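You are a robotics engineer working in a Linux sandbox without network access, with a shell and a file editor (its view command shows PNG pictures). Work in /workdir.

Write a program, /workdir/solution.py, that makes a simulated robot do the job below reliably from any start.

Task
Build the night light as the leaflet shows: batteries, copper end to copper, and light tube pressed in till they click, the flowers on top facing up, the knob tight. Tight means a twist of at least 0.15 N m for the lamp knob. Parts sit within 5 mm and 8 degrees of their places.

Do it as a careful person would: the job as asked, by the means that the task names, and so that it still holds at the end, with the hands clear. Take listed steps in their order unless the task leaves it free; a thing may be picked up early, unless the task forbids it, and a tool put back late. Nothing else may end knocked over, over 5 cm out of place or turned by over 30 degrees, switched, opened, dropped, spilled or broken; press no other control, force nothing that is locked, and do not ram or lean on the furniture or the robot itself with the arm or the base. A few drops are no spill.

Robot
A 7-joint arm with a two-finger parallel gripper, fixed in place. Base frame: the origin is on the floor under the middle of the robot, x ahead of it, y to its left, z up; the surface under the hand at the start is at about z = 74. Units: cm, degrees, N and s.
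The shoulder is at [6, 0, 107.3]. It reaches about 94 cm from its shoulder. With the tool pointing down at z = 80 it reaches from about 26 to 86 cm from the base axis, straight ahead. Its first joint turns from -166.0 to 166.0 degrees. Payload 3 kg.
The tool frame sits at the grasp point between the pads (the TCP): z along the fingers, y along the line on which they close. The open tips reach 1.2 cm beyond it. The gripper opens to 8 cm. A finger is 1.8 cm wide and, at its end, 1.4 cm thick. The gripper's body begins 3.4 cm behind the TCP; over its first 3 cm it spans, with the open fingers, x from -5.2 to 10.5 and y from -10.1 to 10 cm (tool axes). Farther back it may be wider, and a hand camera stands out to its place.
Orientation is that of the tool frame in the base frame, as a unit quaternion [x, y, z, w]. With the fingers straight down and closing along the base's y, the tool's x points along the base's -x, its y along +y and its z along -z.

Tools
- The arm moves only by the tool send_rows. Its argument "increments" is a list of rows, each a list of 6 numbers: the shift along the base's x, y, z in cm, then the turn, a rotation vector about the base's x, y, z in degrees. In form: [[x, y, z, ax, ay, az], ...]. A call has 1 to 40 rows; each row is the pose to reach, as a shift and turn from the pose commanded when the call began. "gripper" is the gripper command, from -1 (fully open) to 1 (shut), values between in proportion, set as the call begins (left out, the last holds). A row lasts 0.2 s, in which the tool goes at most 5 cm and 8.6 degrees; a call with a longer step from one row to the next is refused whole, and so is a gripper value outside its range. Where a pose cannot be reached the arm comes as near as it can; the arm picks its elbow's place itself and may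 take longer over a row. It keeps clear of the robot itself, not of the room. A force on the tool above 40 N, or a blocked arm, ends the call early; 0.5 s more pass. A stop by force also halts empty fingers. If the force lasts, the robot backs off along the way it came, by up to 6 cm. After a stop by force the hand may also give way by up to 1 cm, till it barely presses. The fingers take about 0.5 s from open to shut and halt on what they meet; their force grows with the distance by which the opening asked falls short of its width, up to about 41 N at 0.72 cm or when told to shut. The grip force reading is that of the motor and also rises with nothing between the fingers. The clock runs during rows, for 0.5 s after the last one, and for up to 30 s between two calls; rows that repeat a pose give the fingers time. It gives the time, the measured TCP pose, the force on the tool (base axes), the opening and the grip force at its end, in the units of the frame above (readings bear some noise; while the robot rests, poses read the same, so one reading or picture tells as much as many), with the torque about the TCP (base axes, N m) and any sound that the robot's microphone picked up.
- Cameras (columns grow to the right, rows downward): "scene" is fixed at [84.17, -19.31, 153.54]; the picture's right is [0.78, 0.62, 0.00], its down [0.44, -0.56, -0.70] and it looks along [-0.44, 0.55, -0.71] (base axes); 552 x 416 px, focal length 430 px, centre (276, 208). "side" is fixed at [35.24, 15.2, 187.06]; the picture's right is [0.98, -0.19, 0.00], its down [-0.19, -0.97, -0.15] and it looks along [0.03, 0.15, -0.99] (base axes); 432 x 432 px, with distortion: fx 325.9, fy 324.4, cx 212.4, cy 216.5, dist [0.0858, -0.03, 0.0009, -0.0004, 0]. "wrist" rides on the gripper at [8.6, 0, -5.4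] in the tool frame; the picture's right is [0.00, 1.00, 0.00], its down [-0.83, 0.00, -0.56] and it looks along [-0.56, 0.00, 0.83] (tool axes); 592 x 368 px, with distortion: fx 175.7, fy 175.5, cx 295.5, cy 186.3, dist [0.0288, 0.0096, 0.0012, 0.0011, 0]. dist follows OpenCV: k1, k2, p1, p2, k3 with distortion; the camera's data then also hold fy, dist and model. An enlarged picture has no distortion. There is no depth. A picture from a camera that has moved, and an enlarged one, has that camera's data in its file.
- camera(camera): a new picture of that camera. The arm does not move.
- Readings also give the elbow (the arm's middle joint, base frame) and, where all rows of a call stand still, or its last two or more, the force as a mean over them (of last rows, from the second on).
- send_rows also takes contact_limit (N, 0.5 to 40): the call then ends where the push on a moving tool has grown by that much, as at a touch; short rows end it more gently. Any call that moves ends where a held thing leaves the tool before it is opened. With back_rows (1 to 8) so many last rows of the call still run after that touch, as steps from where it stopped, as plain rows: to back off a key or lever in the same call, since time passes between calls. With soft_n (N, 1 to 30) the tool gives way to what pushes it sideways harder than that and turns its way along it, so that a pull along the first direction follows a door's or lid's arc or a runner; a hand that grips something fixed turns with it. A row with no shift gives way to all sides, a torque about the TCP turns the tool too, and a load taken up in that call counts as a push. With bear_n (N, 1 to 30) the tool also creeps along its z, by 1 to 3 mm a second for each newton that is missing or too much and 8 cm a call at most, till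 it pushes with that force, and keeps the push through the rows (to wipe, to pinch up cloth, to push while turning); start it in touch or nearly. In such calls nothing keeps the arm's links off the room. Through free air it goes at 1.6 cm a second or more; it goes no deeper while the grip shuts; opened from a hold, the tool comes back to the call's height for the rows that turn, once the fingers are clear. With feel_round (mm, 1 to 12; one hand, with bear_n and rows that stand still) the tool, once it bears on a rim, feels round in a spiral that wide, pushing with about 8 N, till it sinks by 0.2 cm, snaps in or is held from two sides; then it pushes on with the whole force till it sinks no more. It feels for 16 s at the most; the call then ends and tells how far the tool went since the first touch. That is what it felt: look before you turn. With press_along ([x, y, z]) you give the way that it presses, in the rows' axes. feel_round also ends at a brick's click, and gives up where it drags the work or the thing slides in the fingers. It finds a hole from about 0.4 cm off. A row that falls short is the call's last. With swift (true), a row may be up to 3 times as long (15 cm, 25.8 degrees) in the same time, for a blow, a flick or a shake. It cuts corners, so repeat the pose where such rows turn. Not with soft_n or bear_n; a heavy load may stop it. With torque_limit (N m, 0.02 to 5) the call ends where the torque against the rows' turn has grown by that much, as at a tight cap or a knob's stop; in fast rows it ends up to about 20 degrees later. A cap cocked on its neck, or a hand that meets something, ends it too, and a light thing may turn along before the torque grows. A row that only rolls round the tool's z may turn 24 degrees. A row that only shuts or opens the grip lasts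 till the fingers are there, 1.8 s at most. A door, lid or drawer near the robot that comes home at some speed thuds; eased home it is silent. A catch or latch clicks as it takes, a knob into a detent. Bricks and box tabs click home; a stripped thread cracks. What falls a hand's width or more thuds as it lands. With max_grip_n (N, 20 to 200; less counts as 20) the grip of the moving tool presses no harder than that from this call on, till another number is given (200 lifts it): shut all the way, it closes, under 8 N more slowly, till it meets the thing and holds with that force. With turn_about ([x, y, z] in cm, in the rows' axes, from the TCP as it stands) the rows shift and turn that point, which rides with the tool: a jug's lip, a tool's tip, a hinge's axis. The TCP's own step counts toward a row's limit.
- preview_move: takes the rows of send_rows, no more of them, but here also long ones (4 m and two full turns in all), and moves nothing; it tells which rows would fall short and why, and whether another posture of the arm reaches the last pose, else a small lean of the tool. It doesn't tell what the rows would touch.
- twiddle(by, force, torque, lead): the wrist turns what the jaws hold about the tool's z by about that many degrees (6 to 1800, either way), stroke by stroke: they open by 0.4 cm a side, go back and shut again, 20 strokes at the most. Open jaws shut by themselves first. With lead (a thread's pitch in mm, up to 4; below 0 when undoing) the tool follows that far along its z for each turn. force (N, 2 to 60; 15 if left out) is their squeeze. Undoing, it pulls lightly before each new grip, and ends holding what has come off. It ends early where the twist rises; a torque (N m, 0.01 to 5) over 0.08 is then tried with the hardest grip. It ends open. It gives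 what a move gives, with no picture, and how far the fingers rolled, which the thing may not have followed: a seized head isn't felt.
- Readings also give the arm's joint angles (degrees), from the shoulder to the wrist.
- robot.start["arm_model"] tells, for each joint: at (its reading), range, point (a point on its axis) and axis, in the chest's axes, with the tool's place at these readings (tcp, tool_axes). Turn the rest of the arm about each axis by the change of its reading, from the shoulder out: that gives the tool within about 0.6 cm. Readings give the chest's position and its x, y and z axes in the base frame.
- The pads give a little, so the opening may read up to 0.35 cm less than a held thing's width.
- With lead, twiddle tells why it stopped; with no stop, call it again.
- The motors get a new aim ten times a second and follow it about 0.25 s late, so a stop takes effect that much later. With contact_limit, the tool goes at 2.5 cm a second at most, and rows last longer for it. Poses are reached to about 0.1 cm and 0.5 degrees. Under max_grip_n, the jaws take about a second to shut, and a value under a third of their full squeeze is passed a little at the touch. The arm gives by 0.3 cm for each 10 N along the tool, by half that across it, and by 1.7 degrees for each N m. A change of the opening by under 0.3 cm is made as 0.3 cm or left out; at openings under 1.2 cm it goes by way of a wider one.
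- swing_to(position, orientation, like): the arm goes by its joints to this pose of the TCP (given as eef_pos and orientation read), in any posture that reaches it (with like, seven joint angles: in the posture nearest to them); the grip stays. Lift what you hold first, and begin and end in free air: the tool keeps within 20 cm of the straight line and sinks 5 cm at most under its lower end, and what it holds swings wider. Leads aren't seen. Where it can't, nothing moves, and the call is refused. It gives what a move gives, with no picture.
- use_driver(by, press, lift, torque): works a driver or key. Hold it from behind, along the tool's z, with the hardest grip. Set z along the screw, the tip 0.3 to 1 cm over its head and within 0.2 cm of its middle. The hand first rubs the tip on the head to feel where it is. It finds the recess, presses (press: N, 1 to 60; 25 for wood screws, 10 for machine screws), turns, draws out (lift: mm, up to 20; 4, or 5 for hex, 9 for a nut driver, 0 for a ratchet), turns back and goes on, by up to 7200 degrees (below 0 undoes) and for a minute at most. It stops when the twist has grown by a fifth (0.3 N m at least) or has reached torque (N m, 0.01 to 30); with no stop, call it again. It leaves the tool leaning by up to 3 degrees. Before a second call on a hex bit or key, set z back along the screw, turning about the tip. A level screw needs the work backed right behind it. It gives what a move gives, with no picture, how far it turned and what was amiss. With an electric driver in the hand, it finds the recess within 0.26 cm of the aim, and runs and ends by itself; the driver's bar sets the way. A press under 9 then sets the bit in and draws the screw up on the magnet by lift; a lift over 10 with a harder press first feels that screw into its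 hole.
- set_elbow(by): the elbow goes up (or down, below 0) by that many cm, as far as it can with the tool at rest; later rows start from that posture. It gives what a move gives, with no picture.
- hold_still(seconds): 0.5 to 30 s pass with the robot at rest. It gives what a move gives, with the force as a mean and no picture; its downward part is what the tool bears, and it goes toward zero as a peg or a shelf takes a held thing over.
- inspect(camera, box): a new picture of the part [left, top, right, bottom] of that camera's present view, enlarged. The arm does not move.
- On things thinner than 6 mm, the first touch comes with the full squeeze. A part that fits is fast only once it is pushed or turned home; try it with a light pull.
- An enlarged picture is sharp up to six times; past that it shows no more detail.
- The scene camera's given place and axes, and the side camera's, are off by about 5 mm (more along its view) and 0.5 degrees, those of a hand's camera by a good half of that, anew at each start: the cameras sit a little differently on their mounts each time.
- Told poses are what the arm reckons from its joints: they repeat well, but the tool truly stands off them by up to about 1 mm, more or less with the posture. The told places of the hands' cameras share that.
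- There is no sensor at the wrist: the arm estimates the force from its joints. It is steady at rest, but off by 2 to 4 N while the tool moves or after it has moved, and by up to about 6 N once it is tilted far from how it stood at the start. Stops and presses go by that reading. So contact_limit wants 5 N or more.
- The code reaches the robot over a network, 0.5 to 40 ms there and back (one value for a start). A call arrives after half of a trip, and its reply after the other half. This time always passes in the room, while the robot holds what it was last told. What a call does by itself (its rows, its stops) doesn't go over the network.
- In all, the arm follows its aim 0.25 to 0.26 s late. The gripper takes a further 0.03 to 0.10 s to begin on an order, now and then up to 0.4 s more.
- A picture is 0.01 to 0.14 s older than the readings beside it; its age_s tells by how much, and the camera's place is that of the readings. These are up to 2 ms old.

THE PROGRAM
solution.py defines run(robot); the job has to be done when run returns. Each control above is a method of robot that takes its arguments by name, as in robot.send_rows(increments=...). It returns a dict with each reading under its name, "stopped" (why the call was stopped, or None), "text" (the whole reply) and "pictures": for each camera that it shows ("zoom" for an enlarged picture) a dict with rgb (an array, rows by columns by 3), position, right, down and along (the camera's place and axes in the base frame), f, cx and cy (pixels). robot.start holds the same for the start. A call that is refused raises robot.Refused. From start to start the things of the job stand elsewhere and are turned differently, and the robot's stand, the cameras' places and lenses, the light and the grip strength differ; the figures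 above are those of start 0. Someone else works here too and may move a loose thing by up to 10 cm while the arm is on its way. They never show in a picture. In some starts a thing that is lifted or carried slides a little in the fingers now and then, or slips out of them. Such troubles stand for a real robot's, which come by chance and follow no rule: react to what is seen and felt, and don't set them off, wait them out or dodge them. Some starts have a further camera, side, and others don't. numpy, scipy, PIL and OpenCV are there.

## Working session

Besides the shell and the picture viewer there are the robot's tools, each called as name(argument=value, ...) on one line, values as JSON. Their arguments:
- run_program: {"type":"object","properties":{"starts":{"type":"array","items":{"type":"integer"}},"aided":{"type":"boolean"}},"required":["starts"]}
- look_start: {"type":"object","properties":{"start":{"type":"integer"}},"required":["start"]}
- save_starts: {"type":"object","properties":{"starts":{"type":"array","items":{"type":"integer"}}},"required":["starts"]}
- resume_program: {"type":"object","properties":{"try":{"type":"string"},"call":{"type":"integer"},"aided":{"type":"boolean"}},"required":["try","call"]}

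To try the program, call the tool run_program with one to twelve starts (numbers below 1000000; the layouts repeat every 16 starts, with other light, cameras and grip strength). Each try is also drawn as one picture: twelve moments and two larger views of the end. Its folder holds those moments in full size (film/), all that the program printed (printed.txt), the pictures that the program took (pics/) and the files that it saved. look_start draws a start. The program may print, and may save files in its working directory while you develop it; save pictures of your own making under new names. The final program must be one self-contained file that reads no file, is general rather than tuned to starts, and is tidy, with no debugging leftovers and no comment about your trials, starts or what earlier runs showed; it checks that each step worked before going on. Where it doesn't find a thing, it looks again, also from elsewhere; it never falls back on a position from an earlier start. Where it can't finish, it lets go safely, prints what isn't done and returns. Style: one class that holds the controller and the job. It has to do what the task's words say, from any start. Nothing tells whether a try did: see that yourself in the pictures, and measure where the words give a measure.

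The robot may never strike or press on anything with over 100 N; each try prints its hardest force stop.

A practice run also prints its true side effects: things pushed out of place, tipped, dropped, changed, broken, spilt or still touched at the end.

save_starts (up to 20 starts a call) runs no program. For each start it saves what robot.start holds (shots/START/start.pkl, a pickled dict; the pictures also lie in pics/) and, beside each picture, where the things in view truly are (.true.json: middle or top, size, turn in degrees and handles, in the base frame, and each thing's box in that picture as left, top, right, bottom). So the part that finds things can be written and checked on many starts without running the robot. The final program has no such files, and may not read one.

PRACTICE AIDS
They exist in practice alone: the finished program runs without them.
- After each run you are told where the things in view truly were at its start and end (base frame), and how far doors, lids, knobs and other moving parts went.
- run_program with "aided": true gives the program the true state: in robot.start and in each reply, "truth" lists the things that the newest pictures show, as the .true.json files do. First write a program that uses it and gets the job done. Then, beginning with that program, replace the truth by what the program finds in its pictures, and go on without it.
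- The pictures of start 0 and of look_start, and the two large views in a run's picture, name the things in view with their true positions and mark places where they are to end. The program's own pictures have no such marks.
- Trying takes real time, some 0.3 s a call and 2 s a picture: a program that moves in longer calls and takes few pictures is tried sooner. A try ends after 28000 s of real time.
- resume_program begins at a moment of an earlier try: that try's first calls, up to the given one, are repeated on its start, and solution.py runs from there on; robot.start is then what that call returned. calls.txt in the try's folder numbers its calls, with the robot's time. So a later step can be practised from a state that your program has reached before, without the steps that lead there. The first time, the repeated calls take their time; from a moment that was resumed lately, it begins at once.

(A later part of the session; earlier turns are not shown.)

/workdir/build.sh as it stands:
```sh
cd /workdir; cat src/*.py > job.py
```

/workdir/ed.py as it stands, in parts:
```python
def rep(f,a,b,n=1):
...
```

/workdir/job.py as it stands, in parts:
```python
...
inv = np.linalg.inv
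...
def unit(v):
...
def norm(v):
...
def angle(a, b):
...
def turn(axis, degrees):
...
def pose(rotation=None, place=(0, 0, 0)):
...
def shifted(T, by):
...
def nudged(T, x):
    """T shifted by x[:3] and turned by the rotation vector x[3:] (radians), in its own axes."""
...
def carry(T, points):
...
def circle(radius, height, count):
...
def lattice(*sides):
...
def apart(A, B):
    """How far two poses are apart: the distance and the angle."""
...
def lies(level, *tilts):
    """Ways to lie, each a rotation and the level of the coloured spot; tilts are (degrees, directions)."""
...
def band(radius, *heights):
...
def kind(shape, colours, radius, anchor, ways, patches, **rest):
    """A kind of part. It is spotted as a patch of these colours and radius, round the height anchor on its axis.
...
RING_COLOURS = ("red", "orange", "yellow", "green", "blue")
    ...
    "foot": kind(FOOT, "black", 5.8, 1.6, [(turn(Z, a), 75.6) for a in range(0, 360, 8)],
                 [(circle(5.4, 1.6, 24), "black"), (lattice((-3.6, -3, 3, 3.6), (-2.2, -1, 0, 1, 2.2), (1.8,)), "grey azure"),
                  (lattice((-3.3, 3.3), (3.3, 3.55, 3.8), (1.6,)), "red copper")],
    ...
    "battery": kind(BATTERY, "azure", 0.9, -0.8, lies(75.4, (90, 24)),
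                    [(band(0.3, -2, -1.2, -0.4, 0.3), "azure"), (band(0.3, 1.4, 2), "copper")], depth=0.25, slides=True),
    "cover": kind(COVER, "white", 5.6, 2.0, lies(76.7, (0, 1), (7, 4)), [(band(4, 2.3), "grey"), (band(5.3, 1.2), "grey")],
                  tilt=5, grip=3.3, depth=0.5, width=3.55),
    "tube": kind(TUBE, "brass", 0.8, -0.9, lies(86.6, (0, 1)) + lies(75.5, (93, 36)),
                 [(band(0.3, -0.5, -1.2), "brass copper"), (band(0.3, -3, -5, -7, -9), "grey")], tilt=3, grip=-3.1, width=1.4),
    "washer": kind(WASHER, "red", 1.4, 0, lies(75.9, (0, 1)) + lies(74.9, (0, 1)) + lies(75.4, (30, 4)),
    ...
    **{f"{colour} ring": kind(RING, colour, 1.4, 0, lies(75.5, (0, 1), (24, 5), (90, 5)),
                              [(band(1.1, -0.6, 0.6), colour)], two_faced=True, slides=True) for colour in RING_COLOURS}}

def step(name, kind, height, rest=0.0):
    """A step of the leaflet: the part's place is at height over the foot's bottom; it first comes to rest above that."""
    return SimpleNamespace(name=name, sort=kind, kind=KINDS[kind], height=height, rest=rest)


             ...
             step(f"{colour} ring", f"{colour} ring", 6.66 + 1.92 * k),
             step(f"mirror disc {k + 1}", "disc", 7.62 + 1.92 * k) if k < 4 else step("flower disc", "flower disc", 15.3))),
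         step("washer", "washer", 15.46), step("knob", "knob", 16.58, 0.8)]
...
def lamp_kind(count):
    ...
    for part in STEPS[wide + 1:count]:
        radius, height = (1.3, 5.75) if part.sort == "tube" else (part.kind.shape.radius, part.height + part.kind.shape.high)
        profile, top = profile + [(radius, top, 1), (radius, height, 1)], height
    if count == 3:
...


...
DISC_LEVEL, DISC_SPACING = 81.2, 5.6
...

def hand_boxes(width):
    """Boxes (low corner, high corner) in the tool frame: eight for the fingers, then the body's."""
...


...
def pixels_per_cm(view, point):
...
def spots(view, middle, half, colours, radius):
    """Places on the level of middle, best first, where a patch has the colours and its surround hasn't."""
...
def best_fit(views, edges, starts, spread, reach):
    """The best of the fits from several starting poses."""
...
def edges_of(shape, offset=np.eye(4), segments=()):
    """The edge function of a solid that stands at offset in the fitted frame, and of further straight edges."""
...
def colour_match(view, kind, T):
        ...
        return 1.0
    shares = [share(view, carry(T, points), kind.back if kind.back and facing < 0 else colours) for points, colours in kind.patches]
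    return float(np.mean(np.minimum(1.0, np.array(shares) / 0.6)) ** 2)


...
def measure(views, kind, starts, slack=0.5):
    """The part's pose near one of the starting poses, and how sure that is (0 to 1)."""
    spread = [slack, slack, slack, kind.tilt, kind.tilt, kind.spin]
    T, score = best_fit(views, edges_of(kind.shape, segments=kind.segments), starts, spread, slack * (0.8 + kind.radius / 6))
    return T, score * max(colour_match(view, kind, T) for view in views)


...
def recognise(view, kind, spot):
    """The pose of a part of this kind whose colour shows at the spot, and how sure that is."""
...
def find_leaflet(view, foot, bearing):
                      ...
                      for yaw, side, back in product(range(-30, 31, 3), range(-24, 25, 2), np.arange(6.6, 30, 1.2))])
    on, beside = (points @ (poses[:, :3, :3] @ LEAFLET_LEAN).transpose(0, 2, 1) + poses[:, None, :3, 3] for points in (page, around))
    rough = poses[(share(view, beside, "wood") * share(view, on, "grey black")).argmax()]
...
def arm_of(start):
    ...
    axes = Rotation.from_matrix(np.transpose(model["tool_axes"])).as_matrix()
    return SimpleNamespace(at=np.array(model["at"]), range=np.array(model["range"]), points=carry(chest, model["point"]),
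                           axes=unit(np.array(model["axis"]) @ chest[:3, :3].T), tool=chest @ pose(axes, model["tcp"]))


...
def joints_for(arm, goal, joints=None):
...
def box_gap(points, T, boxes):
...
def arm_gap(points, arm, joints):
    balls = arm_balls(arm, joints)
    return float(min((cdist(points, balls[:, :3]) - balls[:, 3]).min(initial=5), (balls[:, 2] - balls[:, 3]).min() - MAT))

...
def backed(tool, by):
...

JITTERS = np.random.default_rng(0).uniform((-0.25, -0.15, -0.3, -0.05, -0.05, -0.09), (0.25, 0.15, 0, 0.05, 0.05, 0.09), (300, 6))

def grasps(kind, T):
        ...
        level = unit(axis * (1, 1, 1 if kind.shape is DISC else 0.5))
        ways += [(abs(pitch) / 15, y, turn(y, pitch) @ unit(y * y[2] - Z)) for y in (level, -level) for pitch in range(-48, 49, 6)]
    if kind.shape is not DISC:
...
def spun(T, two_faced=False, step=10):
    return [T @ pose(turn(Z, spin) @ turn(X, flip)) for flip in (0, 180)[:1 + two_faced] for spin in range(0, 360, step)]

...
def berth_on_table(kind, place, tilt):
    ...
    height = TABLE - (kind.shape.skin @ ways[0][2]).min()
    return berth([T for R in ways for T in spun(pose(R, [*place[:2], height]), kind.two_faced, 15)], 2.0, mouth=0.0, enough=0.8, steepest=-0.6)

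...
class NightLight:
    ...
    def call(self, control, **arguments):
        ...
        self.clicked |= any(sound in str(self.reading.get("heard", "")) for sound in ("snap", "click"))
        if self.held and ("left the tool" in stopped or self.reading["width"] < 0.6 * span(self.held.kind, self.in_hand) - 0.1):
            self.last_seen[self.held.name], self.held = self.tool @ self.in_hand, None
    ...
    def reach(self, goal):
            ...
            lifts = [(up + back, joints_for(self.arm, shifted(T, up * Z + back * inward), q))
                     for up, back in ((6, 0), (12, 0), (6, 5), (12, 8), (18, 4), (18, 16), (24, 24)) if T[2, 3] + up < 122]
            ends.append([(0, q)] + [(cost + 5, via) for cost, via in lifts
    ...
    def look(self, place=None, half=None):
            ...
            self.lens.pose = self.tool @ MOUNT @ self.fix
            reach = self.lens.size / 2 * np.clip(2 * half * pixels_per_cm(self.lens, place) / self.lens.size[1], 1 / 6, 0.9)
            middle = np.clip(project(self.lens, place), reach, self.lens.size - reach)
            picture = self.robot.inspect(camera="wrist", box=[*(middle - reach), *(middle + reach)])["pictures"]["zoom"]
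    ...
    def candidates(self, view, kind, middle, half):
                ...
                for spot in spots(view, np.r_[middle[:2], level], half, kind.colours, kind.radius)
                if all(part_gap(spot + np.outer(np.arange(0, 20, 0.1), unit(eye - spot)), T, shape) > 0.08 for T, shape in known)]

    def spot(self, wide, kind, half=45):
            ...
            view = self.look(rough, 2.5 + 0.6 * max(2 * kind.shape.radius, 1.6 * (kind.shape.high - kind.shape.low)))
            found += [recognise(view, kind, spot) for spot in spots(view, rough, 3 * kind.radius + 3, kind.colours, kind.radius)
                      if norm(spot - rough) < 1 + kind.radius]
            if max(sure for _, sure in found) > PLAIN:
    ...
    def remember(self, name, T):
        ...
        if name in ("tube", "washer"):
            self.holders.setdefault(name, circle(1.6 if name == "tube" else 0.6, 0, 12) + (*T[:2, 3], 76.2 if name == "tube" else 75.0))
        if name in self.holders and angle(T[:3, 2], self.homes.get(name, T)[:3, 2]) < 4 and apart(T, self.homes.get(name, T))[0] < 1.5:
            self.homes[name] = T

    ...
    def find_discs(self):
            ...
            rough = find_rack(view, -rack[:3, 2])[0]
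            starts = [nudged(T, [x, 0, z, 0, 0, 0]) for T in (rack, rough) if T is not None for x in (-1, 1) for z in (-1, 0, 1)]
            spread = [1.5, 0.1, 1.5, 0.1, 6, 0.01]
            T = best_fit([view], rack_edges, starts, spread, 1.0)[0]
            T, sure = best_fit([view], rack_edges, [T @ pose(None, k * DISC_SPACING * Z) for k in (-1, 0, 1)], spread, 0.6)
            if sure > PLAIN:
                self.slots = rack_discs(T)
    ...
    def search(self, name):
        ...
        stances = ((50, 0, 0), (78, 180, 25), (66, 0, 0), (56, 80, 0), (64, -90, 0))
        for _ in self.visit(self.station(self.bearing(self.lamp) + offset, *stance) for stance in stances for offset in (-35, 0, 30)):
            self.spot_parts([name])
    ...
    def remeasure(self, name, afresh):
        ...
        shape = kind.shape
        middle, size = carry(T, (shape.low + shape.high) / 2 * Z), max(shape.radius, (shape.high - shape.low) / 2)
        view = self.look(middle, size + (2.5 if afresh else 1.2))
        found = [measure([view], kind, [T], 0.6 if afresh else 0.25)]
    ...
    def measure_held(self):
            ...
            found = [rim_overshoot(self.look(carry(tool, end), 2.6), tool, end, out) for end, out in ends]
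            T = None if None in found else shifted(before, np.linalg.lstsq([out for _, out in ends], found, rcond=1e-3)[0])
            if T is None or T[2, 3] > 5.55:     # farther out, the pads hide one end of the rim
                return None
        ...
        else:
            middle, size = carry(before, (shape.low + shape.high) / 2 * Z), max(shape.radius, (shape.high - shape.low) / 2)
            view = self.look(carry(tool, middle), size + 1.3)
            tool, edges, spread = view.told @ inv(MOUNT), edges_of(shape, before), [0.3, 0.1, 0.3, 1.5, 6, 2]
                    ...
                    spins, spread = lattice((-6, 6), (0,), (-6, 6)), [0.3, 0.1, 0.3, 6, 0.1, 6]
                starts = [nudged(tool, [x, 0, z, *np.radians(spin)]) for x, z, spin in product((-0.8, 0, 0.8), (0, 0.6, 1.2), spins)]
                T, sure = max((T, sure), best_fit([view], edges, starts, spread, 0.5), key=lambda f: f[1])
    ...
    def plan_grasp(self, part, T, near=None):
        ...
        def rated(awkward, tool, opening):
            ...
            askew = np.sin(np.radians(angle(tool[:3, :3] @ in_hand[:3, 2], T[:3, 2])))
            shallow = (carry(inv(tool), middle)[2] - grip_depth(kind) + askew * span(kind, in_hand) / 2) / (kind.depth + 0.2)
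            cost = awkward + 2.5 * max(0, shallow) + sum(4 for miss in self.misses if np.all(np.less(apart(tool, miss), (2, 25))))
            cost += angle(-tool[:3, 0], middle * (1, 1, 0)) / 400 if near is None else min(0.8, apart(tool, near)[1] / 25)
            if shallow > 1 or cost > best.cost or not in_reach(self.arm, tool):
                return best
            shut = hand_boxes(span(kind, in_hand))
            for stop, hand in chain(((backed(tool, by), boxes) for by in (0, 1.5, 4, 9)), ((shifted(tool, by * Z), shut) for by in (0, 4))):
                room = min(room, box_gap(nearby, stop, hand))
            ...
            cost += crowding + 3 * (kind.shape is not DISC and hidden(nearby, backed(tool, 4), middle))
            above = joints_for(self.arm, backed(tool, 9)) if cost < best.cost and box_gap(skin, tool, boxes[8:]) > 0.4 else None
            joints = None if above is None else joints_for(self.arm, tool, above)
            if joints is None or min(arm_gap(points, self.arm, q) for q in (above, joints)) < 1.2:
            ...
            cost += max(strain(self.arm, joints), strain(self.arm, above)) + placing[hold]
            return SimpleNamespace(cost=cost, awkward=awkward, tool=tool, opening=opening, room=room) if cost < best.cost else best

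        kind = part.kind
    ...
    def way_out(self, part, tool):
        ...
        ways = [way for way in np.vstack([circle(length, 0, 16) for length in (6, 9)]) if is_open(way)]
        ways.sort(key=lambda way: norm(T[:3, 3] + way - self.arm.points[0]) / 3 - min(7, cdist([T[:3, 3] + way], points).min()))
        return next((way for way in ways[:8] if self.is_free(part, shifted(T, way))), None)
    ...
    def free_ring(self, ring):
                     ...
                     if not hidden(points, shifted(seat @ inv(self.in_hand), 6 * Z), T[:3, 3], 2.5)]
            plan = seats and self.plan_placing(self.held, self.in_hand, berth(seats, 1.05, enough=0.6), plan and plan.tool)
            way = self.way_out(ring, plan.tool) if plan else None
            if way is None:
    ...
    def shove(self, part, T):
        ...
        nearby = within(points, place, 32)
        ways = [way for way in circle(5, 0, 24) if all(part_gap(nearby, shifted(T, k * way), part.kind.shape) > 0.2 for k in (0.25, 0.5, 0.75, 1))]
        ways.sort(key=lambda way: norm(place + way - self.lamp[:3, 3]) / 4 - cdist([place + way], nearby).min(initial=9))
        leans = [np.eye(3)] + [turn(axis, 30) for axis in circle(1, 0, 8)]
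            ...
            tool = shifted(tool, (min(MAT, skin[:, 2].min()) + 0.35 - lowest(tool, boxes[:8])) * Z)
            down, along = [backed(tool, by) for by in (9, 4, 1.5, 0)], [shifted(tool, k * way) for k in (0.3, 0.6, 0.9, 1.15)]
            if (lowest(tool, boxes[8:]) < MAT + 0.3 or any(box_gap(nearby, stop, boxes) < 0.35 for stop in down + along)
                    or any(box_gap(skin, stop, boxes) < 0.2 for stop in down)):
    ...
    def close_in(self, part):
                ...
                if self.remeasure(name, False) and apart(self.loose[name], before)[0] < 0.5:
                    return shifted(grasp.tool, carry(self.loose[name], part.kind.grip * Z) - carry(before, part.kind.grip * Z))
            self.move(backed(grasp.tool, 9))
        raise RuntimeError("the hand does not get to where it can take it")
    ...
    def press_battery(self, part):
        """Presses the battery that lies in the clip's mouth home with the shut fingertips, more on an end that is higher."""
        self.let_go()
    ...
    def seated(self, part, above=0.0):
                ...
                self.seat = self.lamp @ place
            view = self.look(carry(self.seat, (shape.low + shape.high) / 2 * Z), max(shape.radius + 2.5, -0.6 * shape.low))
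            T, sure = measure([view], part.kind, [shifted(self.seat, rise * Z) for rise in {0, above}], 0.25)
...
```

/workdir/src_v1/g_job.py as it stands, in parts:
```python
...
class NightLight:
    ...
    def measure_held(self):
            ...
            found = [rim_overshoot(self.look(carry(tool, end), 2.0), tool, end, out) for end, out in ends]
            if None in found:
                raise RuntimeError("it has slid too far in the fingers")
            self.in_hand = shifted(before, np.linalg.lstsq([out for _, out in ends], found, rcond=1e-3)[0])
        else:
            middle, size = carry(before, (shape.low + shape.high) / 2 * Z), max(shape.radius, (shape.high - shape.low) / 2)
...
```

```bash
cd /workdir && cp job.py job_before_wrap.py && cat > wrap1.py <<'EOF'
from ed import rep
def br(f, before, after, col):
    """break the line between before and after; the rest is indented by col"""
    rep(f, before + " " + after, before + "\n" + " " * col + after)
br('b_parts','[(circle(5.4, 1.6, 24), "black"),','(lattice((-3.6',18)
br('b_parts','(band(0.3, 1.4, 2), "copper")],','depth=0.25',20)
rep('b_parts','''lies(76.7, (0, 1), (7, 4)), [(band(4, 2.3), "grey"), (band(5.3, 1.2), "grey")],
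                  tilt=5''','''lies(76.7, (0, 1), (7, 4)),
                  [(band(4, 2.3), "grey"), (band(5.3, 1.2), "grey")], tilt=5''')
br('b_parts','(band(0.3, -3, -5, -7, -9), "grey")],','tilt=3',17)
br('b_parts','two_faced=True, slides=True)','for colour in RING_COLOURS}}',7)
rep('b_parts',"A step of the leaflet: the part's place is at height over the foot's bottom; it first comes to rest above that.","A step of the leaflet: the part belongs at height over the foot's bottom, and first rests by rest above that.")
br('b_parts','7.62 + 1.92 * k) if k < 4','else step("flower disc"',13)
rep('b_parts','''        radius, height = (1.3, 5.75) if part.sort == "tube" else (part.kind.shape.radius, part.height + part.kind.shape.high)
''','''        shape = part.kind.shape
        radius, height = (1.3, 5.75) if part.sort == "tube" else (shape.radius, part.height + shape.high)
''')
br('d_find','facing < 0 else colours)','for points, colours in kind.patches]',14)
rep('d_find','''    T, score = best_fit(views, edges_of(kind.shape, segments=kind.segments), starts, spread, slack * (0.8 + kind.radius / 6))
''','''    edges = edges_of(kind.shape, segments=kind.segments)
    T, score = best_fit(views, edges, starts, spread, slack * (0.8 + kind.radius / 6))
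''')
br('d_find','poses[:, None, :3, 3]','for points in (page, around))',18)
rep('e_arm','''range=np.array(model["range"]), points=carry(chest, model["point"]),
                           axes=unit(np.array(model["axis"]) @ chest[:3, :3].T), tool=chest @ pose(axes, model["tcp"]))''','''range=np.array(model["range"]),
                           points=carry(chest, model["point"]), axes=unit(np.array(model["axis"]) @ chest[:3, :3].T),
                           tool=chest @ pose(axes, model["tcp"]))''')
br('f_plan','balls[:, 3]).min(initial=5),','(balls[:, 2]',21)
br('f_plan','(-0.25, -0.15, -0.3, -0.05, -0.05, -0.09),','(0.25, 0.15, 0,',43)
br('f_plan','unit(y * y[2] - Z))','for y in (level, -level)',17)
br('f_plan','turn(X, flip))','for flip in (0, 180)',12)
rep('f_plan','''    return berth([T for R in ways for T in spun(pose(R, [*place[:2], height]), kind.two_faced, 15)], 2.0, mouth=0.0, enough=0.8, steepest=-0.6)''','''    seats = [T for R in ways for T in spun(pose(R, [*place[:2], height]), kind.two_faced, 15)]
    return berth(seats, 2.0, mouth=0.0, enough=0.8, steepest=-0.6)''')
br('g_job','("left the tool" in stopped','or self.reading["width"]',26)
br('g_job','(18, 16), (24, 24))','if T[2, 3] + up < 122]',21)
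rep('g_job','''            reach = self.lens.size / 2 * np.clip(2 * half * pixels_per_cm(self.lens, place) / self.lens.size[1], 1 / 6, 0.9)
''','''            fraction = 2 * half * pixels_per_cm(self.lens, place) / self.lens.size[1]
            reach = self.lens.size / 2 * np.clip(fraction, 1 / 6, 0.9)
''')
br('g_job','T, shape) > 0.08','for T, shape in known)]',23)
rep('g_job','''            found += [recognise(view, kind, spot) for spot in spots(view, rough, 3 * kind.radius + 3, kind.colours, kind.radius)
                      if norm(spot - rough) < 1 + kind.radius]''','''            near = spots(view, rough, 3 * kind.radius + 3, kind.colours, kind.radius)
            found += [recognise(view, kind, spot) for spot in near if norm(spot - rough) < 1 + kind.radius]''')
rep('g_job','''            self.holders.setdefault(name, circle(1.6 if name == "tube" else 0.6, 0, 12) + (*T[:2, 3], 76.2 if name == "tube" else 75.0))
        if name in self.holders and angle(T[:3, 2], self.homes.get(name, T)[:3, 2]) < 4 and apart(T, self.homes.get(name, T))[0] < 1.5:
''','''            radius, top = (1.6, 76.2) if name == "tube" else (0.6, 75.0)
            self.holders.setdefault(name, circle(radius, top, 12) + T[:3, 3] * (1, 1, 0))
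        home = self.homes.get(name, T)
        if name in self.holders and angle(T[:3, 2], home[:3, 2]) < 4 and apart(T, home)[0] < 1.5:
''')
br('g_job','[nudged(T, [x, 0, z, 0, 0, 0]) for T in (rack, rough) if T is not None','for x in (-1, 1)',22)
rep('g_job','''            T, sure = best_fit([view], rack_edges, [T @ pose(None, k * DISC_SPACING * Z) for k in (-1, 0, 1)], spread, 0.6)
''','''            starts = [T @ pose(None, k * DISC_SPACING * Z) for k in (-1, 0, 1)]
            T, sure = best_fit([view], rack_edges, starts, spread, 0.6)
''')
br('g_job','+ offset, *stance)','for stance in stances',28)
rep('g_job','''            T = None if None in found else shifted(before, np.linalg.lstsq([out for _, out in ends], found, rcond=1e-3)[0])
            if T is None or T[2, 3] > 5.55:     # farther''','''            if None in found:
                return None
            T = shifted(before, np.linalg.lstsq([out for _, out in ends], found, rcond=1e-3)[0])
            if T[2, 3] > 5.55:      # farther''')
rep('g_job','''            middle, size = carry(before, (shape.low + shape.high) / 2 * Z), max(shape.radius, (shape.high - shape.low) / 2)
''','''            middle, size = extent(shape, before)
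''')
rep('g_job','''        middle, size = carry(T, (shape.low + shape.high) / 2 * Z), max(shape.radius, (shape.high - shape.low) / 2)
''','''        middle, size = extent(shape, T)
''')
rep('b_parts','''def hand_boxes(width):''','''def extent(shape, T):
    """The middle of a solid that stands at T, and half its larger measure."""
    return carry(T, (shape.low + shape.high) / 2 * Z), max(shape.radius, (shape.high - shape.low) / 2)


def hand_boxes(width):''')
rep('g_job','''view = self.look(carry(self.seat, (shape.low + shape.high) / 2 * Z), max(shape.radius + 2.5, -0.6 * shape.low))''','''view = self.look(extent(shape, self.seat)[0], max(shape.radius + 2.5, -0.6 * shape.low))''')
br('g_job','*np.radians(spin)])','for x, z, spin in product',26)
rep('g_job','''            shallow = (carry(inv(tool), middle)[2] - grip_depth(kind) + askew * span(kind, in_hand) / 2) / (kind.depth + 0.2)
            cost = awkward + 2.5 * max(0, shallow) + sum(4 for miss in self.misses if np.all(np.less(apart(tool, miss), (2, 25))))
            cost += angle(-tool[:3, 0], middle * (1, 1, 0)) / 400 if near is None else min(0.8, apart(tool, near)[1] / 25)
''','''            lacking = carry(inv(tool), middle)[2] - grip_depth(kind) + askew * span(kind, in_hand) / 2
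            shallow = lacking / (kind.depth + 0.2)
            cost = awkward + 2.5 * max(0, shallow)
            cost += sum(4 for miss in self.misses if np.all(np.less(apart(tool, miss), (2, 25))))
            cost += (angle(-tool[:3, 0], middle * (1, 1, 0)) / 400 if near is None
                     else min(0.8, apart(tool, near)[1] / 25))
''')
br('g_job','for by in (0, 1.5, 4, 9)),','((shifted(tool, by * Z), shut)',36)
rep('g_job','''            above = joints_for(self.arm, backed(tool, 9)) if cost < best.cost and box_gap(skin, tool, boxes[8:]) > 0.4 else None
''','''            if cost >= best.cost or box_gap(skin, tool, boxes[8:]) <= 0.4:
                return best
            above = joints_for(self.arm, backed(tool, 9))
''')
rep('g_job','''            return SimpleNamespace(cost=cost, awkward=awkward, tool=tool, opening=opening, room=room) if cost < best.cost else best
''','''            grasp = SimpleNamespace(cost=cost, awkward=awkward, tool=tool, opening=opening, room=room)
            return grasp if cost < best.cost else best
''')
br('g_job','self.arm.points[0]) / 3','- min(7, cdist',18)
rep('g_job','''            plan = seats and self.plan_placing(self.held, self.in_hand, berth(seats, 1.05, enough=0.6), plan and plan.tool)
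''','''            hole = berth(seats, 1.05, enough=0.6)
            plan = seats and self.plan_placing(self.held, self.in_hand, hole, plan and plan.tool)
''')
br('g_job','ways = [way for way in circle(5, 0, 24)','if all(part_gap(nearby',16)
br('g_job','norm(place + way - self.lamp[:3, 3]) / 4','- cdist([place + way]',18)
rep('g_job','''            down, along = [backed(tool, by) for by in (9, 4, 1.5, 0)], [shifted(tool, k * way) for k in (0.3, 0.6, 0.9, 1.15)]
''','''            down = [backed(tool, by) for by in (9, 4, 1.5, 0)]
            along = [shifted(tool, k * way) for k in (0.3, 0.6, 0.9, 1.15)]
''')
rep('g_job','''                    return shifted(grasp.tool, carry(self.loose[name], part.kind.grip * Z) - carry(before, part.kind.grip * Z))
''','''                    return shifted(grasp.tool, carry(self.loose[name] - before, part.kind.grip * Z))
''')
rep('g_job',"Presses the battery that lies in the clip's mouth home with the shut fingertips, more on an end that is higher.","Presses the battery in the clip's mouth home with the shut fingertips, more on an end that is higher.")
EOF
python3 wrap1.py && tail -c 60 src/c_vision.py | od -c | tail -3; for f in src/*.py; do python3 - "$f" <<'EOF'
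import sys
s=open(sys.argv[1]).read()
print(sys.argv[1], len(s)-len(s.lstrip('\n')), len(s)-len(s.rstrip('\n')))
EOF
done
```

```text
0000040   t   a   n   g   e   n   t   s  \n                   r   e   t
0000060   u   r   n       e   d   g   e   s  \n  \n  \n
0000074
src/a_head.py 0 3
src/b_parts.py 0 3
src/c_vision.py 0 3
src/d_find.py 2 1
src/e_arm.py 2 1
src/f_plan.py 2 1
src/g_job.py 2 1
```

```bash
cd /workdir && python3 - <<'EOF'
s=open('src/d_find.py').read(); open('src/d_find.py','w').write(s.lstrip('\n'))
EOF
sh build.sh && awk 'length>120{print FNR": "$0}' job.py; python3 - <<'EOF'
import ast,re
a=ast.parse(open('/workdir/job_before_wrap.py').read()); b=ast.parse(open('/workdir/job.py').read())
def fs(t):
    d={}
    for n in t.body:
        if isinstance(n,ast.ClassDef):
            for m in n.body:
                if isinstance(m,ast.FunctionDef): d[m.name+'()']=ast.dump(m)
        elif isinstance(n,ast.FunctionDef): d[n.name]=ast.dump(n)
        else: d[ast.unparse(n)[:20]]=ast.dump(n)
    return d
A,B=fs(a),fs(b)
print([k for k in B if A.get(k)!=B[k]])
src=open('/workdir/job.py').read()
print(re.findall(r'\n{4,}',src))
# unused names
names=[n.name for n in ast.walk(b) if isinstance(n,ast.FunctionDef)]+[t.id for n in b.body if isinstance(n,ast.Assign) for t in ast.walk(n.targets[0]) if isinstance(t,ast.Name)]
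print([n for n in names if len(re.findall(r'\b'+n+r'\b',src))<2])
EOF
cat dev.py; export OMP_NUM_THREADS=1; head -30 dry.py
```

```text
['step', 'lamp_kind', 'extent', 'measure', 'berth_on_table', 'look()', 'spot()', 'remember()', 'find_discs()', 'remeasure()', 'measure_held()', 'plan_grasp()', 'free_ring()', 'shove()', 'close_in()', 'press_battery()', 'seated()']
[]
['__init__']
"""Development wrapper: logs calls, saves fits as overlays, snapshots the state for resuming."""
import sys, os, pickle, time, traceback, shutil, copy
sys.path.insert(0,'/workdir')
import numpy as np, cv2
import job
from job import *
np.set_printoptions(precision=2,suppress=True,linewidth=170)
LOG=None
def log(*a):
    print(*a,file=LOG,flush=True)
def draw(view,pts,col=(0,255,0),im=None):
    im=(view.rgb*255).astype('u1').copy() if im is None else im
    for u in project(view,pts):
        if np.all(np.abs(u)<5000): cv2.circle(im,(int(u[0]*16),int(u[1]*16)),10,col,-1,cv2.LINE_AA,4)
    return im
def brief(a):
    o={}
    for k,v in a.items():
        if k=='increments': o['n']=len(v); o['to']=np.round(v[-1],2).tolist()
        elif k in('orientation',): pass
        elif isinstance(v,(list,tuple,np.ndarray)): o[k]=np.round(v,0 if k in('like','box') else 1).tolist()
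        else: o[k]=round(v,2) if isinstance(v,float) else v
    return ' '.join(f'{k}={v}' for k,v in o.items())
class Proxy:
    def __init__(s,robot,first=0):
        s.r=robot; s.n=first; s.start=robot.start; s.Refused=robot.Refused; s.replies=[]; s.truth=[]; s.cpu=time.process_time()
    def __getattr__(s,name):
        def f(**a):
            cpu=time.process_time()-s.cpu
            try: r=getattr(s.r,name)(**a)
            except s.Refused as e:
                log(f'   -- {name} {brief(a)} REFUSED {e}'); s.replies.append((name,a,str(e))); s.cpu=time.process_time(); raise
            s.n+=1; s.replies.append((name,a,r))
            if r.get('truth'): s.truth=r['truth']
            if name in('camera','inspect'): log(f'{s.n:4d} t={r.get("time")} cpu={cpu:.1f} {name} {brief(a)}')
            else:
                extra=' '.join(l for l in r['text'].split('\n') if l.startswith(('heard','fingers rolled','strokes')) or 'reach' in l)
                log(f'{s.n:4d} t={r["time"]} cpu={cpu:.1f} {name} {brief(a)} -> p={r["eef_pos"]} F={r["force"]} w={r["width"]} {(r["stopped"] or "")[:90]} {extra[:150]}')
            s.cpu=time.process_time()
            return r
        return f
FITS=[0,0]
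def patch(proxy,pics=True):
    orig=job.best_fit
    def best_fit(views,edges,starts,spread,reach):
        T,score=orig(views,edges,starts,spread,reach)
        FITS[1]=FITS[1]+1 if FITS[0]==proxy.n else 0; FITS[0]=proxy.n
        who=sys._getframe(1).f_code.co_name
        log(f'       fit{FITS[1]} {who} score {score:.2f} at {T[:3,3]} axis {T[:3,2]}')
        if pics:
            im=draw(views[0],carry(T,edges(T,views[0])[0]))
            cv2.putText(im,f'{proxy.n}.{FITS[1]} {who} {score:.2f}',(4,16),0,.55,(255,0,255),2)
            cv2.imwrite(f'fits/{proxy.n:04d}_{FITS[1]}.jpg',im[...,::-1],[1,88])
        return T,score
    job.best_fit=best_fit
    om=job.measure
    def measure(*a,**k):
        T,sure=om(*a,**k); log(f'       measure sure {sure:.2f}'); return T,sure
    job.measure=measure
NAMES={'battery':'lamp battery','cover':'battery cover','tube':'light tube','disc':'mirror disc','flower disc':'flower disc','knob':'lamp knob'}
def versus(proxy,sort,T):
    if sort=='foot': name,p='lamp foot',T[:3,3]
    else:
        sh=KINDS[sort].shape; name=NAMES.get(sort,sort); p=carry(T,(sh.low+sh.high)/2*Z)
    c=[t for t in proxy.truth if name in t['name']]
    if not c: return ''
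    t=min(c,key=lambda t:norm(np.array(t['centre'])-p))
    return f" | ERR {p-t['centre']} truth yaw {t['yaw']} tilt {t['tilt']}"
class Dev(NightLight):
    stop_after=None
    def snapshot(s,tag):
        d={k:v for k,v in s.__dict__.items() if k not in('robot','fetch')}
        d['reading']={k:v for k,v in s.reading.items() if k!='pictures'}
        d['held']=s.held and s.held.name
        pickle.dump(d,open(f'state/{s.robot.n}.pkl','wb')); log(f'=== {tag} (state {s.robot.n})')
    def remember(s,name,T):
        super().remember(name,T); T=s.loose[name]
        log(f'     remember {name} {T[:3,3]} axis {T[:3,2]}'+versus(s.robot,STEP[name].sort,T))
    def measure_lamp(s,*a,**k):
        v=super().measure_lamp(*a,**k); log(f'     lamp {"ok" if v else "NOT"} {s.lamp[:3,3]} yaw {heading(s.lamp[:3,0]):.1f} tilt {angle(s.lamp[:3,2],Z):.2f}'+versus(s.robot,'foot',s.lamp)); return v
    def measure_held(s,*a,**k):
        d=super().measure_held(*a,**k); T=s.tool@s.in_hand
        log(f'     held {s.held.name} moved {d and round(d,2)} in_hand {s.in_hand[:3,3]} axis {s.in_hand[:3,2]}'+versus(s.robot,s.held.sort,T)); return d
    def do(s,part,*a,**k):
        s.snapshot('do '+part.name)
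        if s.stop_after is not None and len(s.built)>=s.stop_after: raise KeyboardInterrupt
        try: return super().do(part,*a,**k)
        except RuntimeError as e: log('!!!',part.name,e); raise
    def lower(s,plan,sway):
        r=super().lower(plan,sway); log(f'     lowered {r} sway {sway} left {(s.tool-plan.tool)[2,3]:.2f} release {plan.release:.2f} entry {plan.berth.entry:.2f}'); return r
    def recover(s):
        s.snapshot('recover')
        try: return super().recover()
        except RuntimeError as e: log('!!! recover',e); raise
    def survey(s):
        if not getattr(s,'resumed',False): super().survey()
def main(robot,resume=None,stop_after=None,script=None):
    global LOG
    LOG=open('log.txt','w'); os.makedirs('fits',exist_ok=True); os.makedirs('state',exist_ok=True)
    shutil.copy(job.__file__,'job_used.py')
    proxy=Proxy(robot,resume[1] if resume else 0); patch(proxy)
    if resume:
        s=Dev.__new__(Dev); fresh=dict(robot.start); 
        if 'arm_model' not in fresh:
            z=pickle.load(open('/workdir/shots/0/start.pkl','rb')); proxy.start={**z,**fresh}
        s.__init__(proxy)
        s.__dict__.update(pickle.load(open(f'/workdir/runs/{resume[0]}/state/{resume[1]}.pkl','rb')))
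        s.held=s.held and STEP[s.held]; s.resumed=True
    else: s=Dev(proxy)
    s.stop_after=stop_after
    try: script(s) if script else s.build()
    except KeyboardInterrupt: print('stopped as asked')
    except Exception:
        tb=traceback.format_exc(); log(tb); print(tb[-900:])
    finally:
        pickle.dump((dict(proxy.start),proxy.replies),open('replies.pkl','wb')); print('calls',proxy.n,'time',s.reading['time'])
"""offline: the whole job on a kinematic stand-in; world = belief (+ noise, + moved parts)"""
from off import *
import time,re,io,contextlib
class Refused(Exception): pass
class Fake:
    Refused=Refused
    def __init__(s,job): s.j=job; s.r=dict(job.reading); s.notes=[]; s.n=0
    def set(s,T,q,**k):
        s.n+=1
        s.r=dict(s.r,eef_pos=T[:3,3]-s.j.bias,orientation=Rotation.from_matrix(T[:3,:3]).as_quat(),force=[0,0,0],stopped=None,heard='',**{'joint angles':q},**k); return s.r
    def check(s,T,q,what):
        j=s.j; name=j.target if not j.held else None
        pts=j.obstacles(name); near=within(pts,T[:3,3],32)
        g=min(box_gap(near,T,hand_boxes(s.r['width'])[8:]),arm_gap(pts,j.arm,q)) if len(near) else 5
        if j.held and j.held.kind.shape is DISC and abs((T@j.in_hand)[2,2])<.9 and T[2,3]>92: g=min(g,part_gap(pts,T@j.in_hand,DISC))
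        if g<0.05: s.notes.append(f'{j.now}: {what} gap {g:.1f}')
    def send_rows(s,increments,gripper=None,**k):
        j=s.j; T0=j.tool; q=j.joints; w=s.r['width']
        if gripper is not None:
            w=4*(1-gripper)
            if gripper==1:
                for n,P in list(j.loose.items())+([(STEPS[len(j.built)].name,j.seat)] if j.seat is not None and 'batt' not in j.now else []):
                    kd=STEP[n].kind
                    if n==j.target and norm(carry(P,kd.grip*Z)-T0[:3,3])<grip_depth(kd)+2.6: w=span(kd,squared(kd,inv(T0)@P))
            s.r=dict(s.r,width=w)
        rows=np.array(increments,float)
        for x in rows[::-1][::max(1,len(rows)//3)][::-1]:
            T=pose(cv2.Rodrigues(np.radians(x[3:]))[0]@T0[:3,:3],T0[:3,3]+x[:3])
            if np.abs(x).max()>0:
                q2=joints_for(j.arm,T,q)
```

```bash
cd /workdir && export OMP_NUM_THREADS=1 && sed -n 60,100p dry.py; (timeout 400 python3 dry.py 1 0 0 8 2>&1 | tail -8) & (timeout 400 python3 dry.py 2 0 5 8 2>&1 | tail -8); wait
```

```text
    def press(s,floor,most): s.clicked=True
    def screw_knob(s): s.held=None
    def free_places(s,radius):
        job.share=lambda v,p,c:np.ones(len(p)); return super().free_places(radius)
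    def bring(s,part):
        try: return super().bring(part)
        except RuntimeError as e: s.robot.notes.append(f'{part.name}: {e}'); raise
    def do(s,part):
        s.now=part.name; t=time.process_time(); super().do(part); t=time.process_time()-t
        if t>25: s.robot.notes.append(f'{part.name}: {t:.0f}s')
    def survey(s): pass
def base(run):
    f=f'dry/{run}.pkl'
    try: return pickle.load(open(f,'rb'))
    except Exception: pass
    import t12,off
    n0=t12.first_state(run); s=state(run,n0); v=view(run,t12.cams(run,n0)[3],s)
    s.leaflet=find_leaflet(v,s.lamp[:3,3],s.bearing(s.lamp))[0]
    truth=[t for n,r in replies(run).items() if n<=n0 for t in r[2].get('truth',[])]; world={}
    from dev import NAMES
    for n,T in s.loose.items():
        sh=STEP[n].kind.shape; p=carry(T,(sh.low+sh.high)/2*Z); c=[np.array(t['centre']) for t in truth if NAMES.get(STEP[n].sort,STEP[n].sort) in t['name'] and norm(t['centre']-p)<1.6]
        world[n]=shifted(T,c[-1]-p) if c else shifted(T,(75.8-T[2,3])*Z*(n=='knob' and T[2,3]>75.1))
    s.lamp[2,3]=74
    for p in STEPS:
        if p.name not in s.loose:
            c=[t for r in replies(run).values() for t in r[2].get('truth',[]) if p.name in t['name']]
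            if c: world[p.name]=pose(None,c[0]['centre']); s.remember(p.name,world[p.name])
    if s.slots is None: s.slots=[s.homes[n] for n in DISCS]
    d={k:v for k,v in s.__dict__.items() if k!='robot'}; d['world']=world; off._R.clear(); pickle.dump(d,open(f,'wb')); return d
def dry(run,seed,moves=0):
    s=Dry.__new__(Dry); s.__dict__.update(base(run)); s.rng=np.random.default_rng(seed); s.robot=Fake(s); s.lamp0=s.lamp; s.target=s.now=None
    if seed:
        for n in list(s.loose):
            if STEP[n].kind.shape is not DISC: s.loose[n]=s.last_seen[n]=s.noisy(s.world[n],.2)
    s.moves=list(s.rng.choice([p.name for p in STEPS if p.kind.slides or p.sort=='cover'],moves,replace=False))
    missing=[p.name for p in STEPS if p.name not in s.loose]
    if missing: return 'unsurveyed '+' '.join(missing)
    out=io.StringIO()
    with contextlib.redirect_stdout(out): s.build()
    lines=out.getvalue().strip().split('\n'); ok='is built' in lines[-1]
029_start32 0 ok  51s
029_start44 12 ok red ring: 30s 95s
032_start52 4 ok  70s
023_start4 4 ok red ring: 26s 91s
029_start37 5 ok  53s
029_start47 15 ok  44s
032_start55 7 ok  60s
```

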